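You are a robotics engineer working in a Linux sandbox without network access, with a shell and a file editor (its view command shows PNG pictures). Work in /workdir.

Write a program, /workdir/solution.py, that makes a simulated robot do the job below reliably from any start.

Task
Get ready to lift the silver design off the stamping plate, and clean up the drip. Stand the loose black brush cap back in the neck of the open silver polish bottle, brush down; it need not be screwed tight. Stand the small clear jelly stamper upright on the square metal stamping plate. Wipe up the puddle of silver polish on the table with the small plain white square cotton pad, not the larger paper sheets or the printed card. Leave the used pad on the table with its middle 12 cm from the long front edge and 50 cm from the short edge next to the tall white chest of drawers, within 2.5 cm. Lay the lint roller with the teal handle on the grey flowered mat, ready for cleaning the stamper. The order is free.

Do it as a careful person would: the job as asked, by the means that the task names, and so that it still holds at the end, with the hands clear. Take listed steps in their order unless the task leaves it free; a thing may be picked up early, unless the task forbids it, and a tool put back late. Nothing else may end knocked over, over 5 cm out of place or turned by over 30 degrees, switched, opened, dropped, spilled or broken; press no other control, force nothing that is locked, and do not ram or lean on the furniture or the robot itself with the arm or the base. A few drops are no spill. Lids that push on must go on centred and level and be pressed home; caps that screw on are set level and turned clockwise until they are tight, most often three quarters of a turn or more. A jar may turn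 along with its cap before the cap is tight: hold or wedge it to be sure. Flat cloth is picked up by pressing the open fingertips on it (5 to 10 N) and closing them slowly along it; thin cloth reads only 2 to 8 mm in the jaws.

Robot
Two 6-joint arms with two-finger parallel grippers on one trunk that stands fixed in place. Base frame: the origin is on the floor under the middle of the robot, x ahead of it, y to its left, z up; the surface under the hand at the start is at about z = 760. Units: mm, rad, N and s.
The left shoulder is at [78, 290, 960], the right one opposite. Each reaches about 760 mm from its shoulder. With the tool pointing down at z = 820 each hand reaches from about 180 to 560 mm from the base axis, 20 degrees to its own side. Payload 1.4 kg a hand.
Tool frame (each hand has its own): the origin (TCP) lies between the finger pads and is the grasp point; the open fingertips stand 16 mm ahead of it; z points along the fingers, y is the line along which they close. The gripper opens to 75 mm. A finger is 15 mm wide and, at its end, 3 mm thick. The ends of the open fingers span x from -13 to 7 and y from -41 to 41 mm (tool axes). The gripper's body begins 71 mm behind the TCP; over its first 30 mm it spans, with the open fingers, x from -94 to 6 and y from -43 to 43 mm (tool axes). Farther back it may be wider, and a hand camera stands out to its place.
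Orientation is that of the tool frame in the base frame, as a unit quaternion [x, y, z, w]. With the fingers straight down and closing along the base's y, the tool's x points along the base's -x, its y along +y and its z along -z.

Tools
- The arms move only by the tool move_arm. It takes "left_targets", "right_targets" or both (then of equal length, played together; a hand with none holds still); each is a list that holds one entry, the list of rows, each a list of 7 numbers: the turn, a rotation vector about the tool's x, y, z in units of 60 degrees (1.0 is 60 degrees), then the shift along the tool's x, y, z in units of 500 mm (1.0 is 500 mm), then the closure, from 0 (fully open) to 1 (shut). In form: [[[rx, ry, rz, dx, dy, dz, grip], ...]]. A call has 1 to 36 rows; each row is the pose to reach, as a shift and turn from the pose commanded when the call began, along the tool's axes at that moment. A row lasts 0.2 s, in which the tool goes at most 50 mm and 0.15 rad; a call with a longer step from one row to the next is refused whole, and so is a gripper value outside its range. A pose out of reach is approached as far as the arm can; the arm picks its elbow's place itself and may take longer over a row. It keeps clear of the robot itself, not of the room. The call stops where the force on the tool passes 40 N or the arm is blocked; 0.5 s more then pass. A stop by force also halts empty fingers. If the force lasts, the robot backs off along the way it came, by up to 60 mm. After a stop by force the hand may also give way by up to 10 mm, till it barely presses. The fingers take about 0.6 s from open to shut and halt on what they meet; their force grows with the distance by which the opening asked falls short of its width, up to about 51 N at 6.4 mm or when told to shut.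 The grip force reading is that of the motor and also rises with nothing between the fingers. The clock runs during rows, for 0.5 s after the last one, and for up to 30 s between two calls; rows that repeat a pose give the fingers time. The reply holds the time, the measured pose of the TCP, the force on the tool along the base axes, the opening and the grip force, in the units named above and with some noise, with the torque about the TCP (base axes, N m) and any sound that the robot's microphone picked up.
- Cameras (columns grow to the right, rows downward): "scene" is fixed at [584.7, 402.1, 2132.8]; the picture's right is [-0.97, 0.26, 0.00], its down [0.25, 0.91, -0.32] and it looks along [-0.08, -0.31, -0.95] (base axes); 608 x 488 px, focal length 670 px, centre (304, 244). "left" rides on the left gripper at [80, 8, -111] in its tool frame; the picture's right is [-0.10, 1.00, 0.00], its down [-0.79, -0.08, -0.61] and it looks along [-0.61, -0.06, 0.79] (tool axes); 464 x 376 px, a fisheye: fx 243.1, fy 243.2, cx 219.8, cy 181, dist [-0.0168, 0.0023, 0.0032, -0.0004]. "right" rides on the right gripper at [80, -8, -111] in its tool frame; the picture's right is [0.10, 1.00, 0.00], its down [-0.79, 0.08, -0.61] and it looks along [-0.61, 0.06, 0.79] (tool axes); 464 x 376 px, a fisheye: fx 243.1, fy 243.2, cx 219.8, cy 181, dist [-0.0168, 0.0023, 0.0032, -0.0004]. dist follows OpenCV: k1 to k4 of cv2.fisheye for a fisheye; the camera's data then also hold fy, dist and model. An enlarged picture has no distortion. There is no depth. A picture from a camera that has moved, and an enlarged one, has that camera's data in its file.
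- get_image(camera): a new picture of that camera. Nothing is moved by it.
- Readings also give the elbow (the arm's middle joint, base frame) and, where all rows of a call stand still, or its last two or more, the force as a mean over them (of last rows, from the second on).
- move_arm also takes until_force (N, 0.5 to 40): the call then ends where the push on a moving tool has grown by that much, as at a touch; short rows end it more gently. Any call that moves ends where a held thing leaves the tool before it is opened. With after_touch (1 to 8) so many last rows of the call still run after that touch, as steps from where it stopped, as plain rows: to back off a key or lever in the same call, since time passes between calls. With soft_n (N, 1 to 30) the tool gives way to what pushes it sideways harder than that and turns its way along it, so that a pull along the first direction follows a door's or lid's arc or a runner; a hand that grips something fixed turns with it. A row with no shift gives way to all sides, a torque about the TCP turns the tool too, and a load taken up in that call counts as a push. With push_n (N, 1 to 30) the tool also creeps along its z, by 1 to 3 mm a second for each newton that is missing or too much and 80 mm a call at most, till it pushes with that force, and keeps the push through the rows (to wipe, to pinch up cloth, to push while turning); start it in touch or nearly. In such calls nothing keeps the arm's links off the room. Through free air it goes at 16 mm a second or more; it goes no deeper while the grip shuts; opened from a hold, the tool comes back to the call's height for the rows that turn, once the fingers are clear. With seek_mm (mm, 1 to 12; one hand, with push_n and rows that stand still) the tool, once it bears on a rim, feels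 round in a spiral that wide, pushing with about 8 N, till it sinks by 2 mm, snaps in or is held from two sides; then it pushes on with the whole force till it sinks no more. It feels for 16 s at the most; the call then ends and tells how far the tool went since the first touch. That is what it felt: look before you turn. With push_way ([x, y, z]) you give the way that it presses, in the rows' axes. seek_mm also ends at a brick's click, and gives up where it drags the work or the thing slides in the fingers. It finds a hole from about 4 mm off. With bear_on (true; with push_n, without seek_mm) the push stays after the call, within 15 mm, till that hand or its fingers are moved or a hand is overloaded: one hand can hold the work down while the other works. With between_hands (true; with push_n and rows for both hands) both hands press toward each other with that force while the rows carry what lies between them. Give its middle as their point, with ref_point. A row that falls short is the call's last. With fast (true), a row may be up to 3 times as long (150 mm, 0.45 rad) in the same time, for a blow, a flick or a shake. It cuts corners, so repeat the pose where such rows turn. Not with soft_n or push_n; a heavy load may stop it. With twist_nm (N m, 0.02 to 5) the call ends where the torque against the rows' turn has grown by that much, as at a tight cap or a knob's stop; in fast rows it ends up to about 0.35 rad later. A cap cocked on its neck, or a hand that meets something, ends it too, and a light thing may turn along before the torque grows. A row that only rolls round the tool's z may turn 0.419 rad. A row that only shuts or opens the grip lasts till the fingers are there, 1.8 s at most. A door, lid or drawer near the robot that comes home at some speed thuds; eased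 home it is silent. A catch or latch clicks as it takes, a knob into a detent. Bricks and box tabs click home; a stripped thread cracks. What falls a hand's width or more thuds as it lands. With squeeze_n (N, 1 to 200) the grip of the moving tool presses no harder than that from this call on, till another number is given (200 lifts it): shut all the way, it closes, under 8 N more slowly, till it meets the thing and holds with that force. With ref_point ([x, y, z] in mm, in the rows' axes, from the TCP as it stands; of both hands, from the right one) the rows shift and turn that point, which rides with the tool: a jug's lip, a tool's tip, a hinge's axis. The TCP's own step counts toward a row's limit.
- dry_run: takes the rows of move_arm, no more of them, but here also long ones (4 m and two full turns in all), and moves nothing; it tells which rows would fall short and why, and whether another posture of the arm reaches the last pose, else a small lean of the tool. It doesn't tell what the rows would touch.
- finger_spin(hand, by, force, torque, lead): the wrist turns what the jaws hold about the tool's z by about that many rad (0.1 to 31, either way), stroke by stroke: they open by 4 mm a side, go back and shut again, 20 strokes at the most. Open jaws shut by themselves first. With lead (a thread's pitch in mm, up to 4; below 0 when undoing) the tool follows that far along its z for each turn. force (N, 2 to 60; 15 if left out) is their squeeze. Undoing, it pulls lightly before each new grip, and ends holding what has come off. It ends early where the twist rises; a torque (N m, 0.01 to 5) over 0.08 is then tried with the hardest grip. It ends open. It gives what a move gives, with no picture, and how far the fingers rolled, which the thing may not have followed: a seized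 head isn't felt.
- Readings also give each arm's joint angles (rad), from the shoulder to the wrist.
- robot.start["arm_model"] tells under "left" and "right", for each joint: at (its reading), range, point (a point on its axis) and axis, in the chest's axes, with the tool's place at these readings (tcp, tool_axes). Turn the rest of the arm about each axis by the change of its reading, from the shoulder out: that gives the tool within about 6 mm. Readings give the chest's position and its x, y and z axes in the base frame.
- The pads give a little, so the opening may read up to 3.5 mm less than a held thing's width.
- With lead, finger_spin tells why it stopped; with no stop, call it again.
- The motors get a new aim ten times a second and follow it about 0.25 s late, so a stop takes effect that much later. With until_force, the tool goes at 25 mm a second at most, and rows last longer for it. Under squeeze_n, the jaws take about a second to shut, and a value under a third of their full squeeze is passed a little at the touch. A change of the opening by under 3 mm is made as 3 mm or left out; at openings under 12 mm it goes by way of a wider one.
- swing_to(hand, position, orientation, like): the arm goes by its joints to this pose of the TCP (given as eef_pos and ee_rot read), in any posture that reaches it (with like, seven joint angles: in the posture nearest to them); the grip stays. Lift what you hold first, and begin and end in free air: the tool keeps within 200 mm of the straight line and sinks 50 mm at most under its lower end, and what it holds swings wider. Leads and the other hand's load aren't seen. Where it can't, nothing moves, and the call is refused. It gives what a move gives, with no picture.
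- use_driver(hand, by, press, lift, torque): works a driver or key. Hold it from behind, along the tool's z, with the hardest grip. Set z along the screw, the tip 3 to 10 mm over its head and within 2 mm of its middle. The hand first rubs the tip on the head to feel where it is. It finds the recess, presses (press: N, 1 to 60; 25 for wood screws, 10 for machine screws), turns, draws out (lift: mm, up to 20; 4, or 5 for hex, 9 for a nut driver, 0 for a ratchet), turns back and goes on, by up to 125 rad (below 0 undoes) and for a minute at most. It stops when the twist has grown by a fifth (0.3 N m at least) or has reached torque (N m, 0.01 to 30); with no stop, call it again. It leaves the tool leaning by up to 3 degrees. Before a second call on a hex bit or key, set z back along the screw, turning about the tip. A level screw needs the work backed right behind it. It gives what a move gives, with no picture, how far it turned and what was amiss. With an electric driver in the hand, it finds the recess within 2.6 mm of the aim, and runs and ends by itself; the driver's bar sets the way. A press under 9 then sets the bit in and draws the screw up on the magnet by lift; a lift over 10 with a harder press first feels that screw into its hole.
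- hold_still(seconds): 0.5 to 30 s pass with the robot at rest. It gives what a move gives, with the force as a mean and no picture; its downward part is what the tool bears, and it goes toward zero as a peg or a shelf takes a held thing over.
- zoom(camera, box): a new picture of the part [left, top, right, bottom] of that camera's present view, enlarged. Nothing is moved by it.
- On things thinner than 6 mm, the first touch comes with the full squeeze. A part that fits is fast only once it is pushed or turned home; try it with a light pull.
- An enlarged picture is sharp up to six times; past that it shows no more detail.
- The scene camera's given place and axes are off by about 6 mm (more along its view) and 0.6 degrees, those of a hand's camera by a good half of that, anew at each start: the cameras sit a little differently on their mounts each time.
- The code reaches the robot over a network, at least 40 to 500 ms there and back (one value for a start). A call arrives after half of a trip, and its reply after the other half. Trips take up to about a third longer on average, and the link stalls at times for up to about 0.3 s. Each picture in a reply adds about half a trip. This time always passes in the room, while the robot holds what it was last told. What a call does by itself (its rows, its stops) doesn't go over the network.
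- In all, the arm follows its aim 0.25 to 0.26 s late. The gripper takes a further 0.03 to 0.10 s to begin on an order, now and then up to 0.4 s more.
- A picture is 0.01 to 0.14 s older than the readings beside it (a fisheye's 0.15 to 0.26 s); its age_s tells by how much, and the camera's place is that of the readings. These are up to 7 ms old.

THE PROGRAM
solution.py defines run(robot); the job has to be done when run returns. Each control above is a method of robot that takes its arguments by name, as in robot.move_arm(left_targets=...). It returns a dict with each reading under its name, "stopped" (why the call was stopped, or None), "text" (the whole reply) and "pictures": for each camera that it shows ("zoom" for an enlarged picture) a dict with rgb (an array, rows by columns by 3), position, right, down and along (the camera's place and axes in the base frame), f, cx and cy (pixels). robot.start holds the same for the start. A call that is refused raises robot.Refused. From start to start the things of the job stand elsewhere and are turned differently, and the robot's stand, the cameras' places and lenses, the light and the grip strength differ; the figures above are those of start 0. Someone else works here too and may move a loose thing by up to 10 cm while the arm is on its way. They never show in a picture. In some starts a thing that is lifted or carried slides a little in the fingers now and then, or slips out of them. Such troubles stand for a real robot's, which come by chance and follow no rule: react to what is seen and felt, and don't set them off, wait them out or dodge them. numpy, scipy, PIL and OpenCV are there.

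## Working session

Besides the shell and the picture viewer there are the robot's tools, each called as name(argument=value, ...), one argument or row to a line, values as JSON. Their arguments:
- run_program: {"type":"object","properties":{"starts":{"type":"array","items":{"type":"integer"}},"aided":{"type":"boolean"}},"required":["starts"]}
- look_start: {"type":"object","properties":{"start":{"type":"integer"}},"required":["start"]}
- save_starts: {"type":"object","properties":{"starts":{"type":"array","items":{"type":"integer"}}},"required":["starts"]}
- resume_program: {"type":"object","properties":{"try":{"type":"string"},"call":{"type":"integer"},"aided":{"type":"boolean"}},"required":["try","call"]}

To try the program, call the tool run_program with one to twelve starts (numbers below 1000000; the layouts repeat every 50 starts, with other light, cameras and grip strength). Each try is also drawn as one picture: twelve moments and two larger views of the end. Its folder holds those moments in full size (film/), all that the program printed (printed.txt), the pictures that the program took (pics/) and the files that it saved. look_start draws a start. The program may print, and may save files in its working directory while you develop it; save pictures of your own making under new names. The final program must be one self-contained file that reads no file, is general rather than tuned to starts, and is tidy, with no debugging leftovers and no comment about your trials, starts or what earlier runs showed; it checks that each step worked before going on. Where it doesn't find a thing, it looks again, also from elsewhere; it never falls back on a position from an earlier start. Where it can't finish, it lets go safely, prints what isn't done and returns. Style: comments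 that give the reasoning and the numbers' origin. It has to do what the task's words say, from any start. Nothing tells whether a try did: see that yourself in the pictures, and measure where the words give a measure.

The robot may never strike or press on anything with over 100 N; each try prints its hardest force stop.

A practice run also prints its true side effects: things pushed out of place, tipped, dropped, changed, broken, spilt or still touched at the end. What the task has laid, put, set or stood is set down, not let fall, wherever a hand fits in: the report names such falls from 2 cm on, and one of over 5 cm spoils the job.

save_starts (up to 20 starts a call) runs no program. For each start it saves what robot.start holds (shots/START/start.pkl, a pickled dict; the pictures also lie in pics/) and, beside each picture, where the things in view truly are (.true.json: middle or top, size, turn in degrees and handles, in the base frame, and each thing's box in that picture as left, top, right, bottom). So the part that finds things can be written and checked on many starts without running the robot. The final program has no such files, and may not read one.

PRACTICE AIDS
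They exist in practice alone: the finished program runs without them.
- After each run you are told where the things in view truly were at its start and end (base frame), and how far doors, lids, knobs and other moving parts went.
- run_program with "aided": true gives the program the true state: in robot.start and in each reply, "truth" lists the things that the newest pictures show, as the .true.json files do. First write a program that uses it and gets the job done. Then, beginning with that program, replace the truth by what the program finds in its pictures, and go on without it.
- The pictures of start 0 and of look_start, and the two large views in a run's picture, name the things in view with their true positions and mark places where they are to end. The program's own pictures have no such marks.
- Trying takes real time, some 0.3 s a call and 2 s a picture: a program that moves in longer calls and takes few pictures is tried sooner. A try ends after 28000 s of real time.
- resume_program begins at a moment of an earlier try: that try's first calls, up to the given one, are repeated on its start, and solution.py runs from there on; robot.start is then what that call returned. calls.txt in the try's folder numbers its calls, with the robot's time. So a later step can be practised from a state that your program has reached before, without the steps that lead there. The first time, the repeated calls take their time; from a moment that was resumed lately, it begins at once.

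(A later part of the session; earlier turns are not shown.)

View /workdir/v/b.png

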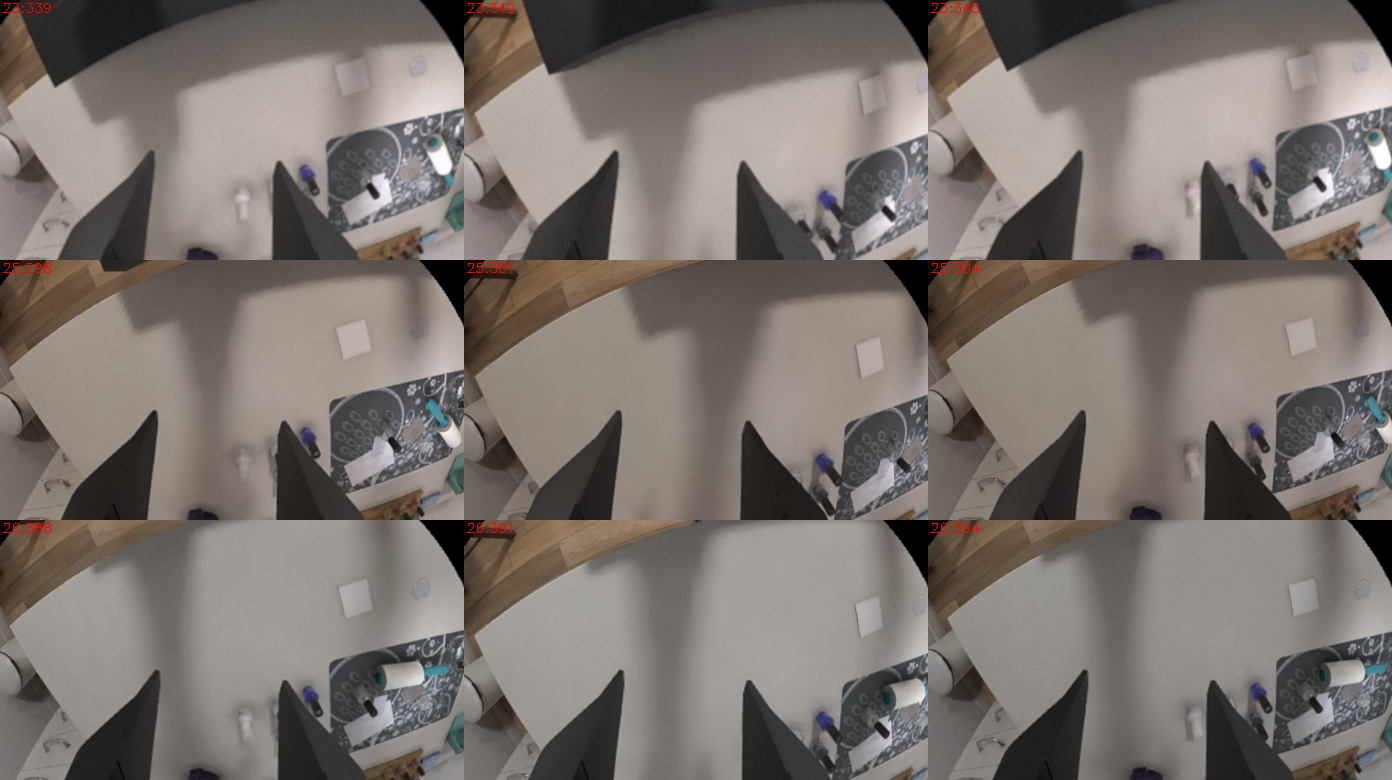

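```bash
cd /workdir; cat > t92.py <<'E'
import dev,glob,numpy as np
M=dev.load();np.set_printoptions(precision=1,suppress=True,linewidth=200)
for f in sorted(glob.glob('runs/04[89]*/views.pkl')+glob.glob('runs/05[12]*/views.pkl')):
    run=f.split('/')[1];V=dev.views(run,M);c=[v for v in V if v.tag=='mat'][0].extra;E=[v for v in V if v.tag=='edge'];seen=[];out=[]
    R=M.turn(2,c['yaw']);corner=c['centre']+R@[-418,-750,-1]
    for v in E:
        if any(np.linalg.norm(v.C-s)<15 for s in seen): continue
        seen.append(v.C);o=[]
        for d in (40,):
            s=M.table_edge([v],corner+R@[d,250 if c['centre'][1]<25 else 200 if c['centre'][1]<75 else 150,0],-R[:,1],21);o.append('--' if s is None else f'{(s[0]-corner)@R[:,1]:.0f}')
        s=M.table_edge([v],np.array([c['centre'][0]-220,-550,760]),M.heading(np.pi),80)
        g='--' if s is None else f"{(s[0]+(c['centre'][1]-250-s[0][1])*-np.cross(M.UP,s[1])-corner)@R[:,0]:.0f}"
        out.append(f"{int(v.C[2])}: side {o[0]} front {g}")
    print(run,np.round(c['centre'][:2]/50)*50,' | '.join(out))
E
python3 t92.py
```

```text
048_start0 [650.  50.] 1097: side -2 front --
048_start10 [600. 100.] 1094: side -1 front 4
048_start13 [600.  50.] 1099: side -1 front --
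048_start19 [600.   0.] 1096: side -2 front --
048_start2 [650.  -0.] 1096: side -0 front --
048_start3 [650. 100.] 1098: side 0 front 4
048_start4 [600.  -0.] 1092: side 0 front --
048_start6 [600.  50.] 1099: side -1 front --
048_start7 [650.  50.] 1102: side -3 front --
048_start8 [550.  -0.] 1098: side -1 front --
049_start0 [650.  50.] 1098: side -1 front --
049_start10 [600. 100.] 1094: side -0 front 3
049_start13 [600.  50.] 1101: side -0 front --
049_start19 [600.   0.] 1096: side -1 front --
049_start2 [650.  -0.] 1097: side -1 front --
049_start3 [650. 100.] 1097: side -0 front 3
049_start7 [650.  50.] 
049_start8 [550.  -0.] 1097: side 0 front --
051_start14 [650.  -0.] 1090: side 2 front --
051_start15 [650.   0.] 1097: side -0 front --
051_start16 [600. 100.] 1102: side -1 front 4
051_start17 [550.   0.] 1099: side -1 front -- | 1113: side -1 front -- | 1149: side -- front --
051_start18 [650.  50.] 1094: side -0 front --
051_start20 [600. 100.] 1097: side 0 front 7
051_start21 [600.  50.] 1095: side -0 front --
051_start22 [600. 100.] 1104: side -1 front 2
052_start14 [650.  -0.] 1102: side -- front 0 | 1049: side 1 front 2
052_start17 [550.   0.] 1113: side -- front 0 | 1064: side -- front 1
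052_start23 [550. 100.] 1107: side -- front -2 | 1055: side -- front 0 | 1107: side -- front 0 | 1122: side -- front -0
052_start24 [600. 100.] 1112: side -- front 1 | 1064: side -0 front 1
052_start25 [600.  -0.] 1106: side -- front 1 | 1056: side -- front 0 | 1105: side -- front 0 | 1122: side -- front 1
052_start26 [650.  50.] 1106: side -- front 1 | 1057: side -- front -6 | 1105: side -- front 1 | 1123: side -- front 1
052_start27 [600.   0.] 1105: side -- front 0 | 1055: side -- front 1 | 1105: side -- front 0 | 1122: side -- front 2
052_start28 [550. 100.] 1104: side -- front -0 | 1055: side -1 front 1
052_start29 [600.  50.] 1105: side -- front 1 | 1053: side -- front 0
```

```bash
cd /workdir; python3 - <<'E'
from ed import *
cut('h_job.py','    def find_pad_goal(self):','    # -- the steps, and how','''    def edge_by_hand(self, poses, *rays):
        """A table's edge as the right hand sees it, best from where it also sees the mat and thus knows its place."""
        arm, edge = self.arms[0], None
        for dx, dy, z, lean in poses:
            p = at_height(self.mat.centre + [dx, dy, 0], z)
            arm.swing([arm.aside(300, 400, 0.5), arm.solve(p, leaning(-0.4, lean))[0]], opening=OPEN)
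            self.robot.hold_still(seconds=0.5)
            picture = arm.picture()
            located = self.mat.locate(picture, 12) or self.mat.locate(picture, 36)
            seen = table_edge([located or picture], *rays)
            edge = seen or edge
            if seen and located:
                break
        if edge is None:
            raise Trouble("the table's edge is not to be seen")
        return edge

    def find_pad_goal(self):
        """Measures from the table's edges. The chest of drawers is on the robot's right.

        That corner is beyond the scene camera's picture, and the robot's stand may hide the front edge.
        """
        if self.pad_goal is None:
            x, back = self.mat.centre[0] - 220, heading(np.pi)
            try:
                front, out = (table_edge([self.mat.scene.picture()], np.array([x, -250, TABLE_Z]), back, 200)
                              or self.edge_by_hand(self.FRONT_VIEWS, np.array([x, -550, TABLE_Z]), back, 80))
                right = np.cross(UP, out)
                start = front - 40 * out + (-500 - front[1]) / right[1] * right  # only at the corner is the floor beyond
                side, _ = self.edge_by_hand(self.SIDE_VIEWS, start, right, 21)
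            finally:
                self.arms[0].park()
            self.pad_goal = (front - self.FROM_FRONT * out + ((side - front) @ right - self.FROM_SIDE) * right)[:2]
        return self.pad_goal

''')
sub('h_job.py','''    FROM_FRONT, FROM_SIDE = 120.0, 500.0  # the pad's place
''','''    FROM_FRONT, FROM_SIDE = 120.0, 500.0  # the pad's place
    # From where the right hand sees an edge of the table and the mat: x and y from the mat, z, lean.
    FRONT_VIEWS = (-300, -360, 1000, 0), (-300, -400, 1000, 0), (-300, -400, 1030, 0.15)
    SIDE_VIEWS = (-230, -430, 1000, 0.15), (-260, -480, 1020, 0.2), (-230, -470, 980, 0.1)
''')
E
echo "== 29"; sed -n '/ERRAND the lint/,/PADSLIDE/p' runs/052_start29/log.txt | grep -v "no locate" | cut -c1-230 | head -34; python3 t76.py 052_start29 'lint roller' 0 479 | head -20;  python3 t76.py 052_start29 'practice nail on the white stand' 0 479 | head; echo "== 28"; sed -n '/ERRAND the stamper/,/ERRAND the lint/p' runs/052_start28/log.txt | cut -c1-200 | tail -16; python3 t76.py 052_start28 'jelly stamper' 0 500 | tail -8
```

```text
== 29
[284] ERRAND the lint roller left cost 0.9 lean at place 20 grip [-42.    0.  781.3] goal [ -14.6  102.  -760. ] 30
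[288]    fit the lint roller moved [-3.3  1.4] [-0.5] score 0.84 reach 3 camz 929
[288]    fit the lint roller moved [-3.4  1.5] [-0.4] score 0.84 reach 12 camz 929
[291]   approach z 816 [4.2 0.7 4.3] 1.1deg
[292]    fit the lint roller moved [0.2 1.6] [0.2] score 0.82 reach 3 camz 896
[295]   approach z 797 [ 0.1 -0.9  0.4] 1.0deg
[298]   settle x1 z 788 [-1.  -0.7 -0.5]
[301]   settle x1 z 781 [0.8 0.2 0.7]
[302]   jaws 0 16.0
[308]   jaws 44.0 43.8
[311] Could not lay the lint roller on the mat this time: the left arm was stopped: stopped in row 9 (left hand): the held thing left the tool; the commanded pose is now the measured one
[324] SURVEY capped bottle [ -98.1 -178.6] | plate [-8.8 11.  36.8] | stamper [-9.3 10.2] | lint roller [-82.4 217.6  53.4] | cotton pad [-248.1 -150.9    8. ] stands 2 puddles [1165] scores  bottle 0.33/0.28 capped 0.79/0.24 plat
[324] ERRAND the lint roller left cost 1.3 lean at place 20 grip [-56.    0.  781.3] goal [  -6.6  102.  -760. ] 30
[328]    fit the lint roller moved [3.9 2.2] [2.5] score 0.36 reach 3 camz 931
[328]    fit the lint roller moved [4.3 3.8] [3.1] score 0.38 reach 12 camz 931
[331]   approach z 816 [ 0.  -2.1  2.5] 0.4deg
[332]    fit the lint roller moved [1. 3.] [-2.9] score 0.36 reach 3 camz 895
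[335]   approach z 797 [ 4.4 -0.8  3.3] 0.9deg
[338]   settle x1 z 788 [-0.4  0.2 -0.1]
[341]   settle x1 z 781 [-1.1  0.4 -0.7]
[342]   jaws 0 14.5
[348]   travelled, height 50 w 14.5
[349]    grip slip [ 3.   0.  18.6] 0.0 q 0.28 w 14.5
[352]   approach z 812 [-2.8  1.2  2.4] 0.9deg
[353]    grip slip [ 0.1 -0.1 -0.2] -0.4 q 0.41 w 14.5
[356]   settle x1 z 806 [ 1.7 -0.6  1.6]
[360]   jaws 44.0 44.5
[376] SURVEY capped bottle [ -98.1 -178.5] | plate [-8.8 11.  36.8] | stamper [-10.    9.8] | lint roller [-21.1  93.4  29.6] | cotton pad [-248.  -150.9    8.2] stands 3 puddles [1158] scores  bottle 0.34/0.29 capped 0.79/0.26 pl
[377]   edge [ 387. -250.  760.] [-1.  0.  0.] (array([ 191.4, -303.1,  760. ]), array([-1.,  0.,  0.]))
[380]   edge [ 229.7 -500.3  760. ] [-0. -1.  0.] None
[383]   edge [ 229.7 -500.3  760. ] [-0. -1.  0.] (array([ 217.9, -697.7,  760. ]), array([-0., -1.,  0.]))
[384] PAD GOAL error [ 2.9 -2.6]
[384] PADSLIDE right cost 0.3 [[ 290.3   -8.3   12. ]
0 start [411.0, 400.0, 783.0] 0 91.0
305 move_arm [386.0, 397.0, 860.0] 2 91.0
306 move_arm [517.0, 269.0, 796.0] 69 54.0
340 hold_still [507.0, 272.0, 783.0] 10 50.0
342 move_arm [514.0, 267.0, 783.0] 38 54.0
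345 move_arm [498.0, 271.0, 827.0] 36 54.0
346 move_arm [571.0, 148.0, 833.0] 41 30.0
350 move_arm [576.0, 146.0, 816.0] 40 30.0
351 hold_still [576.0, 146.0, 816.0] 41 30.0
354 move_arm [581.0, 144.0, 809.0] 41 30.0
357 move_arm [580.0, 145.0, 798.0] 41 30.0
360 move_arm [578.0, 145.0, 784.0] 42 30.0
0 start [490.0, 220.0, 778.0] 0 -95.0
340 hold_still [489.0, 220.0, 778.0] 0 -95.0
342 move_arm [486.0, 203.0, 778.0] 0 -38.0
== 28
[462]   slid, pad off [ 1.4 -3.8] hand off pad [2.4 2.2 3.1] F [-3.8, 0.6, 2.4]
[466]    no locate at [260.5 -97.7 781.1]
[467]    fit the cotton pad moved [1.4 1.2] [-1.] score 0.53 reach 10 camz 893
[467]    fit the cotton pad moved [1.5 1.2] [-1.] score 0.53 reach 3 camz 893
[467]   slid, pad off [9.4 5.1] hand off pad [0.9 1.  3.6] F [-1.8, 6.0, 3.7]
[470]    no locate at [ 241.6 -154.3  782. ]
[471]    fit the cotton pad moved [-1.2 -0.3] [0.] score 0.52 reach 10 camz 894
[471]    fit the cotton pad moved [-1.3 -0.2] [0.] score 0.53 reach 3 camz 894
[471]   slid, pad off [-0.6 -1.5] hand off pad [2.2 1.2 4.5] F [-1.5, 5.8, 4.3]
[473]   jaws 32 32.2
[478]    no locate at [ 238.7 -149.   816.1]
[479]    fit the cotton pad moved [-2.1 -6.8] [1.3] score 0.31 reach 5 camz 896
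[479]    fit the cotton pad moved [2.3 0.3] [1.] score 0.59 reach 10 camz 928
[479]   clings False lift [-2.8  3.  32.5]
[500] SURVEY capped bottle [-120.8 -150.7] | plate [-21.1  29.2  37. ] | stamper [-23.2  27.9] | lint roller [ -10.4  110.1 -142.8] | cotton pad [-294.4 -247.6    6.2] stands 3 puddles [51] scores  bo
[500] All steps are done.
378 move_arm [522.0, 129.0, 798.0] 1 107.0
379 hold_still [523.0, 129.0, 798.0] 1 107.0
381 zoom [523.0, 129.0, 799.0] 1 107.0
382 move_arm [525.0, 128.0, 800.0] 1 107.0
385 move_arm [526.0, 127.0, 793.0] 1 107.0
388 move_arm [527.0, 127.0, 788.0] 1 107.0
391 move_arm [525.0, 127.0, 785.0] 1 107.0
394 move_arm [524.0, 127.0, 785.0] 0 106.0
```

```bash
cd /workdir; grep SURVEY runs/052_start28/log.txt | grep -o "plate \[[^]]*\]\|plate [0-9./]*" | tr '\n' ' '; grep "fit the plate" runs/052_start28/log.txt; python3 - <<'E'
import dev,numpy as np,cv2
from PIL import Image
M=dev.load();ims=[]
def crop(run,k,c,half,step):
    V=dev.views(run,M);ns=sorted({v.extra['n'] for v in V if v.tag=='mat'});vs=[v for v in V if v.tag=='mat' and v.extra['n']==ns[k]]
    return cv2.resize(M.mosaic(vs,M.grid(vs[0].extra['centre']+c,(half,half),step)).astype(np.uint8),(376,376))
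ims=[crop('052_start28',k,[-9,12,0],55,.3) for k in (0,1,-1)]+[crop('052_start29',3,[-90,190,0],80,.4)]
r2=[cv2.resize(dev.rgb('052_start29',n),(376,305)) for n in (328,332,341,344)]
Image.fromarray(np.vstack([np.hstack(ims),np.hstack(r2)])).save('v/b.png')
E
```

```text
plate [-9.  12.5 36. ] plate 0.40/0.37 plate [-8.6 11.8 36. ] plate 0.43/0.41 plate [-8.6 11.8 35.8] plate 0.45/0.39 plate [-9.1 12.4 35.8] plate 0.44/0.40 plate [-21.3  29.   37.4] plate 0.46/0.43 plate [-21.1  29.2  37. ] plate 0.47/0.43 plate [-21.1  29.2  37. ] plate 0.46/0.44 [254]    fit the plate moved [-0.8  1. ] [0.] score 0.27 reach 3 camz 880
[377]    fit the plate moved [-2.7 -1. ] [-4.2] score 0.16 reach 3 camz 886
```

View /workdir/v/b.png

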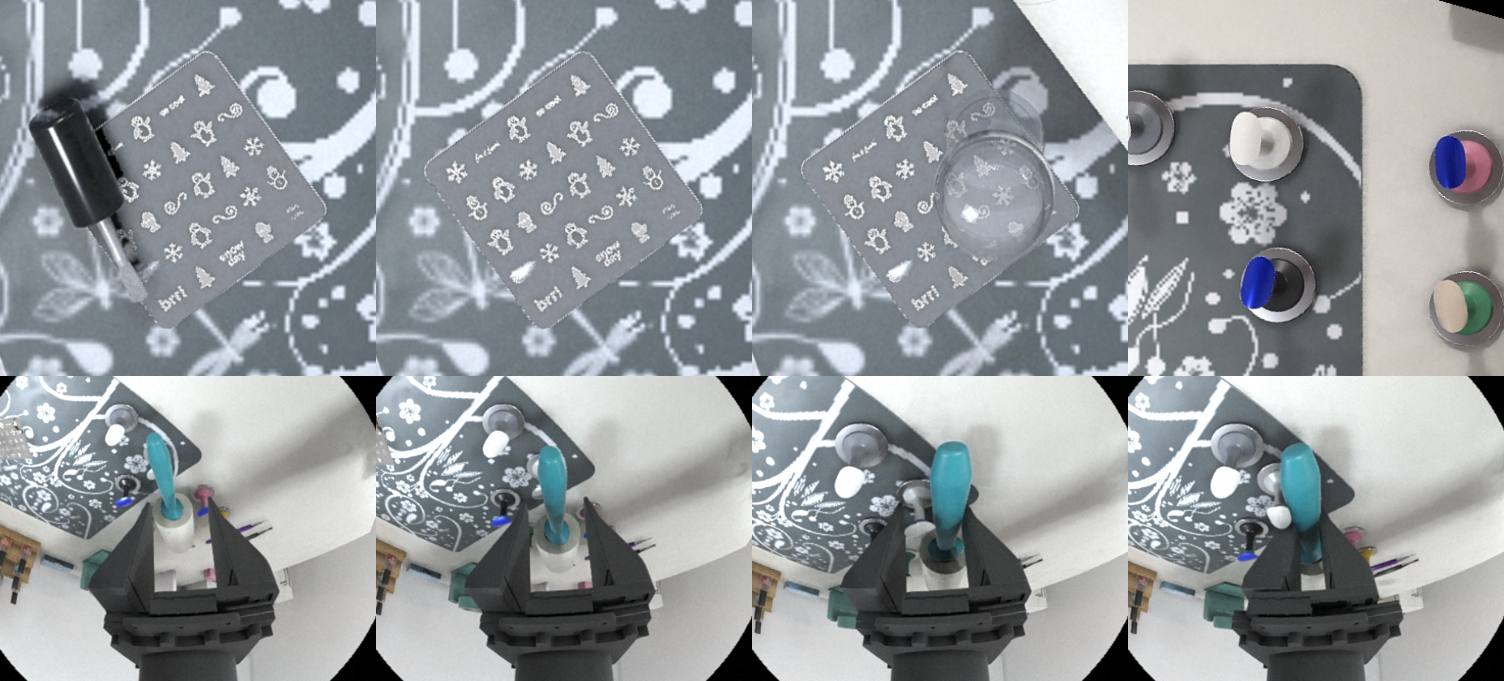

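```bash
cd /workdir; cat > t93.py <<'E'
import dev,glob,numpy as np,pickle,os,cv2
M=dev.load();np.set_printoptions(precision=2,suppress=True,linewidth=220)
def data():
    if os.path.exists('v/plates.pkl'): D=pickle.load(open('v/plates.pkl','rb'))
    else:
        D=[];done=set()
        for f in sorted(glob.glob('runs/04[89]*/views.pkl')+glob.glob('runs/05[012]*/views.pkl'))[::-1]:
            run=f.split('/')[1]
            if run[4:] in done: continue
            done.add(run[4:]);V=[v for v in dev.views(run,M) if v.tag=='mat'];ns=sorted({v.extra['n'] for v in V})
            for n in {ns[0],ns[min(1,len(ns)-1)],ns[min(2,len(ns)-1)]}:
                vs=[v for v in V if v.extra['n']==n];c=vs[0].extra['centre'];P=M.Plan(vs,c+[-9,12,0],(70,70),.4,25)
                D.append((run,n,c,{k:(dict(v.__dict__) if k=='view' else v) for k,v in P.__dict__.items()}))
        pickle.dump(D,open('v/plates.pkl','wb'))
    out=[]
    for run,n,c,d in D:
        P=M.Plan.__new__(M.Plan);P.__dict__.update(d);P.view=M.View.__new__(M.View);P.view.__dict__.update(d['view']);out.append((run,n,c,P))
    return out
def margins(shape,D):
    R=[]
    for run,n,c,P in D:
        F=shape.find(P,12);e=[np.linalg.norm(x[:2]-c[:2]-[-9,12]) for x,s in F]
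        good=max([s for (x,s),d in zip(F,e) if d<4.5],default=-1);bad=max([(s,d) for (x,s),d in zip(F,e) if d>=4.5],default=(0,0));R.append((round(float(good-bad[0]),2),round(float(good),2),int(bad[1]),run[9:],n))
    R.sort();print(len(R),R[:12],'least good',min(r[1] for r in R))
if __name__=='__main__':
    D=data();margins(M.PLATE,D)
    from PIL import Image
    ims=[]
    for run,n,c,P in D:
        if run[9:] in ('28','26','2'):
            detail=np.abs(P.blurred(P.relief,.4)-P.blurred(P.relief,1.));busy=np.minimum(P.blurred(np.minimum(detail,.04),3)/.02,1)
            d2=np.abs(P.relief-P.blurred(P.relief,.4));
            ims.append(np.vstack([cv2.resize(a,(150,150),interpolation=cv2.INTER_AREA) for a in (M.grey(P.view.rgb),busy*255,np.clip(P.blurred(d2,1.5)*8000,0,255))]))
    Image.fromarray(np.hstack(ims).astype(np.uint8)).save('v/b.png')
E
python3 t93.py
```

```text
89 [(0.1, 0.36, 8, '28', 58), (0.16, 0.42, 10, '28', 175), (0.2, 0.44, 40, '28', 225), (0.35, 0.85, 13, '7', 49), (0.37, 0.89, 12, '18', 49), (0.38, 0.88, 12, '4', 50), (0.38, 0.93, 9, '19', 64), (0.38, 0.95, 9, '29', 52), (0.4, 0.87, 7, '5', 58), (0.4, 0.92, 8, '17', 62), (0.41, 0.87, 13, '27', 48), (0.42, 0.91, 12, '0', 46)] least good 0.36
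```

View /workdir/v/b.png

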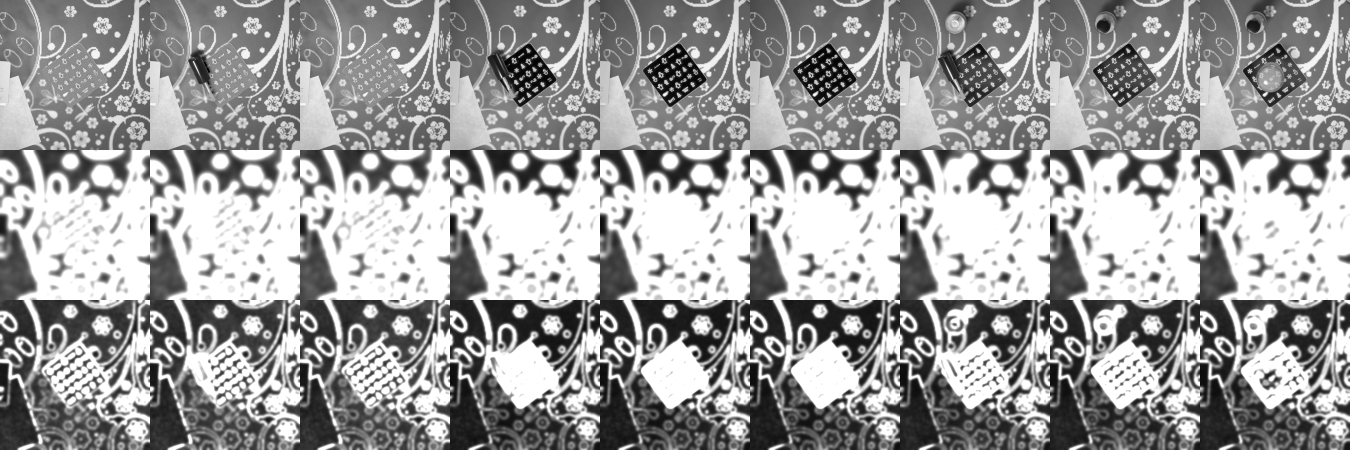

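```bash
cd /workdir; cat > t94.py <<'E'
from t93 import *
D=data()
def sides(P,x):
    middle=M.lifted(x,762.);rgb=cv2.GaussianBlur(np.float32(P.view.rgb),(0,0),1.5)
    L=np.array(M.PLATE.lines(x,None))-middle
    a,b=(np.percentile(np.log(P.view.sample(middle+k*L,rgb)+12),25,axis=1) for k in (.92,1.1))
    d=a-b;return d
if __name__=='__main__':
  V=[v for v in dev.views('052_start28',M) if v.tag=='mat'];ns=sorted({v.extra['n'] for v in V})
  for n in (ns[0],ns[4]):
    vs=[v for v in V if v.extra['n']==n];c=vs[0].extra['centre'];P=M.Plan(vs,c,(143,210),.4,25)
    for x,s in M.PLATE.find(P,12)[:5]:
        d=sides(P,x);print(n,x[:2]-c[:2],f'{s:.2f}','lum',d.mean(1)*100,'chroma',np.linalg.norm(d-d.mean(1)[:,None],axis=1)*100)
E
python3 t94.py
```

```text
58 [113.6 179.3] 0.41 lum [-73.11 -73.14  -0.32   2.54] chroma [7.89 8.03 0.41 0.66]
58 [-111.5  181. ] 0.38 lum [  1.54 -78.34 -80.71  -5.09] chroma [0.6  8.5  8.65 0.41]
58 [-9.  12.6] 0.37 lum [ 16.43   8.78  40.08 -34.94] chroma [3.15 2.66 1.48 2.07]
58 [111.8 -53.6] 0.35 lum [-72.35  -4.32 -59.6   -8.28] chroma [7.33 0.28 3.55 0.37]
58 [ 111.  -180.7] 0.33 lum [-76.89 -11.27   2.71 -73.34] chroma [7.23 0.58 0.16 5.74]
351 [-21.2  29. ] 0.45 lum [  8.15 -84.19 -16.24  -3.4 ] chroma [2.32 6.41 1.66 0.79]
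351 [113.7 179.2] 0.43 lum [-73.13 -74.06  -0.35  -1.76] chroma [7.21 8.12 2.33 0.96]
351 [-9.2 12.6] 0.42 lum [17.31 14.7  -6.9   3.13] chroma [2.99 3.4  3.13 2.32]
351 [-28.6  23.4] 0.38 lum [  6.35 -82.47   2.69  -6.51] chroma [0.15 6.3  0.29 0.14]
351 [-111.4  181.1] 0.38 lum [ -0.04 -78.02 -80.27  -4.68] chroma [1.23 9.27 8.41 1.65]
```

```bash
cd /workdir && wc -l src/*.py && cat opts.json && cat solution.py && cat dev.py | head -120
```

```text
  312 src/a_core.py
  130 src/b_outline.py
  302 src/c_arm.py
   98 src/d_plan.py
  229 src/e_things.py
  135 src/f_survey.py
  446 src/g_errand.py
  332 src/h_job.py
 1984 total
{"tries":4}
import sys; sys.path.insert(0,'/workdir')
from devrun import run
"""development helpers: build, record and replay"""
import glob,pickle,os,json,numpy as np
from PIL import Image
def source(): return ''.join(open(f).read() for f in sorted(glob.glob('/workdir/src/*.py')))
def load():
    import types,sys
    open('/tmp/built_%d.py'%os.getpid(),'w').write(source())
    m=types.ModuleType('main');exec(compile(source(),'/tmp/built_%d.py'%os.getpid(),'exec'),m.__dict__);return m
def strip(r):
    r=dict(r);r['pictures']={k:{a:b for a,b in v.items() if a!='rgb'} for k,v in r.get('pictures',{}).items()};return r
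class Rec:
    def __init__(s,robot):
        if 'scene' not in robot.start.get('pictures',{}) or 'left' not in robot.start['pictures']:
            st=dict(robot.hold_still(seconds=.5));st['pictures']={c:robot.get_image(camera=c)['pictures'][c] for c in ('scene','left','right')};robot.start=st
        s.r=robot;s.start=robot.start;s.Refused=robot.Refused;s.f=open('calls.pkl','wb');pickle.dump(('start',{},strip(robot.start)),s.f);s.n=0;s.last=robot.start
    def __getattr__(s,name):
        def call(**kw):
            r=getattr(s.r,name)(**kw);s.n+=1;s.last=r;pickle.dump((name,kw,strip(r)),s.f);s.f.flush();return r
        return call
def calls(run):
    out=[];f=open(f'/workdir/runs/{run}/calls.pkl','rb')
    while True:
        try: out.append(pickle.load(f))
        except EOFError: return out
_idx={}
def index(run,C):
    if run not in _idx:
        fs=sorted((f for f in os.listdir(f'/workdir/runs/{run}/pics') if f.endswith('.png') and f[0].isdigit()),key=lambda f:int(f.split('_')[0]))
        nums=sorted({int(f.split('_')[0]) for f in fs})
        ns=[n for n,c in enumerate(C) if c[2]['pictures']]
        _idx[run]=dict(zip(ns,nums))
    return _idx[run]
def reply(run,n,C=None):
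    C=C or calls(run);r=dict(C[n][2]);i=index(run,C)
    r['pictures']={k:dict(v,rgb=np.array(Image.open(f'/workdir/runs/{run}/pics/{i[n]:03d}_{k}.png').convert('RGB'))) for k,v in r['pictures'].items()};return r
def rgb(run,n,C=None): return list(reply(run,n,C)['pictures'].values())[0]['rgb']
class End(BaseException): pass
class Replay:
    class Refused(Exception): pass
    def __init__(s,run): s.run=run;s.C=calls(run);s.n=0;s.start=s.last=reply(run,0,s.C)
    def __getattr__(s,name):
        def call(**kw):
            s.n+=1
            if s.n>=len(s.C) or s.C[s.n][0]!=name: raise End(s.n,name)
            s.last=reply(s.run,s.n,s.C);return s.last
        return call
def things(r):
    T={}
    for o in r['truth']:
        if o['name']=='polish brush cap' and 'polish brush cap' in T and o['tilt']<30: continue
        T[o['name']]=o
    return T
def keep(tag,view,**extra):
    with open('views.pkl','ab') as f: pickle.dump((tag,dict(view.__dict__),extra),f)
def views(run,M):
    out=[];f=open(f'/workdir/runs/{run}/views.pkl','rb')
    while True:
        try: t,d,e=pickle.load(f)
        except EOFError: return out
        v=M.View.__new__(M.View);v.__dict__.update(d);v.tag=t;v.extra=e;out.append(v)
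```

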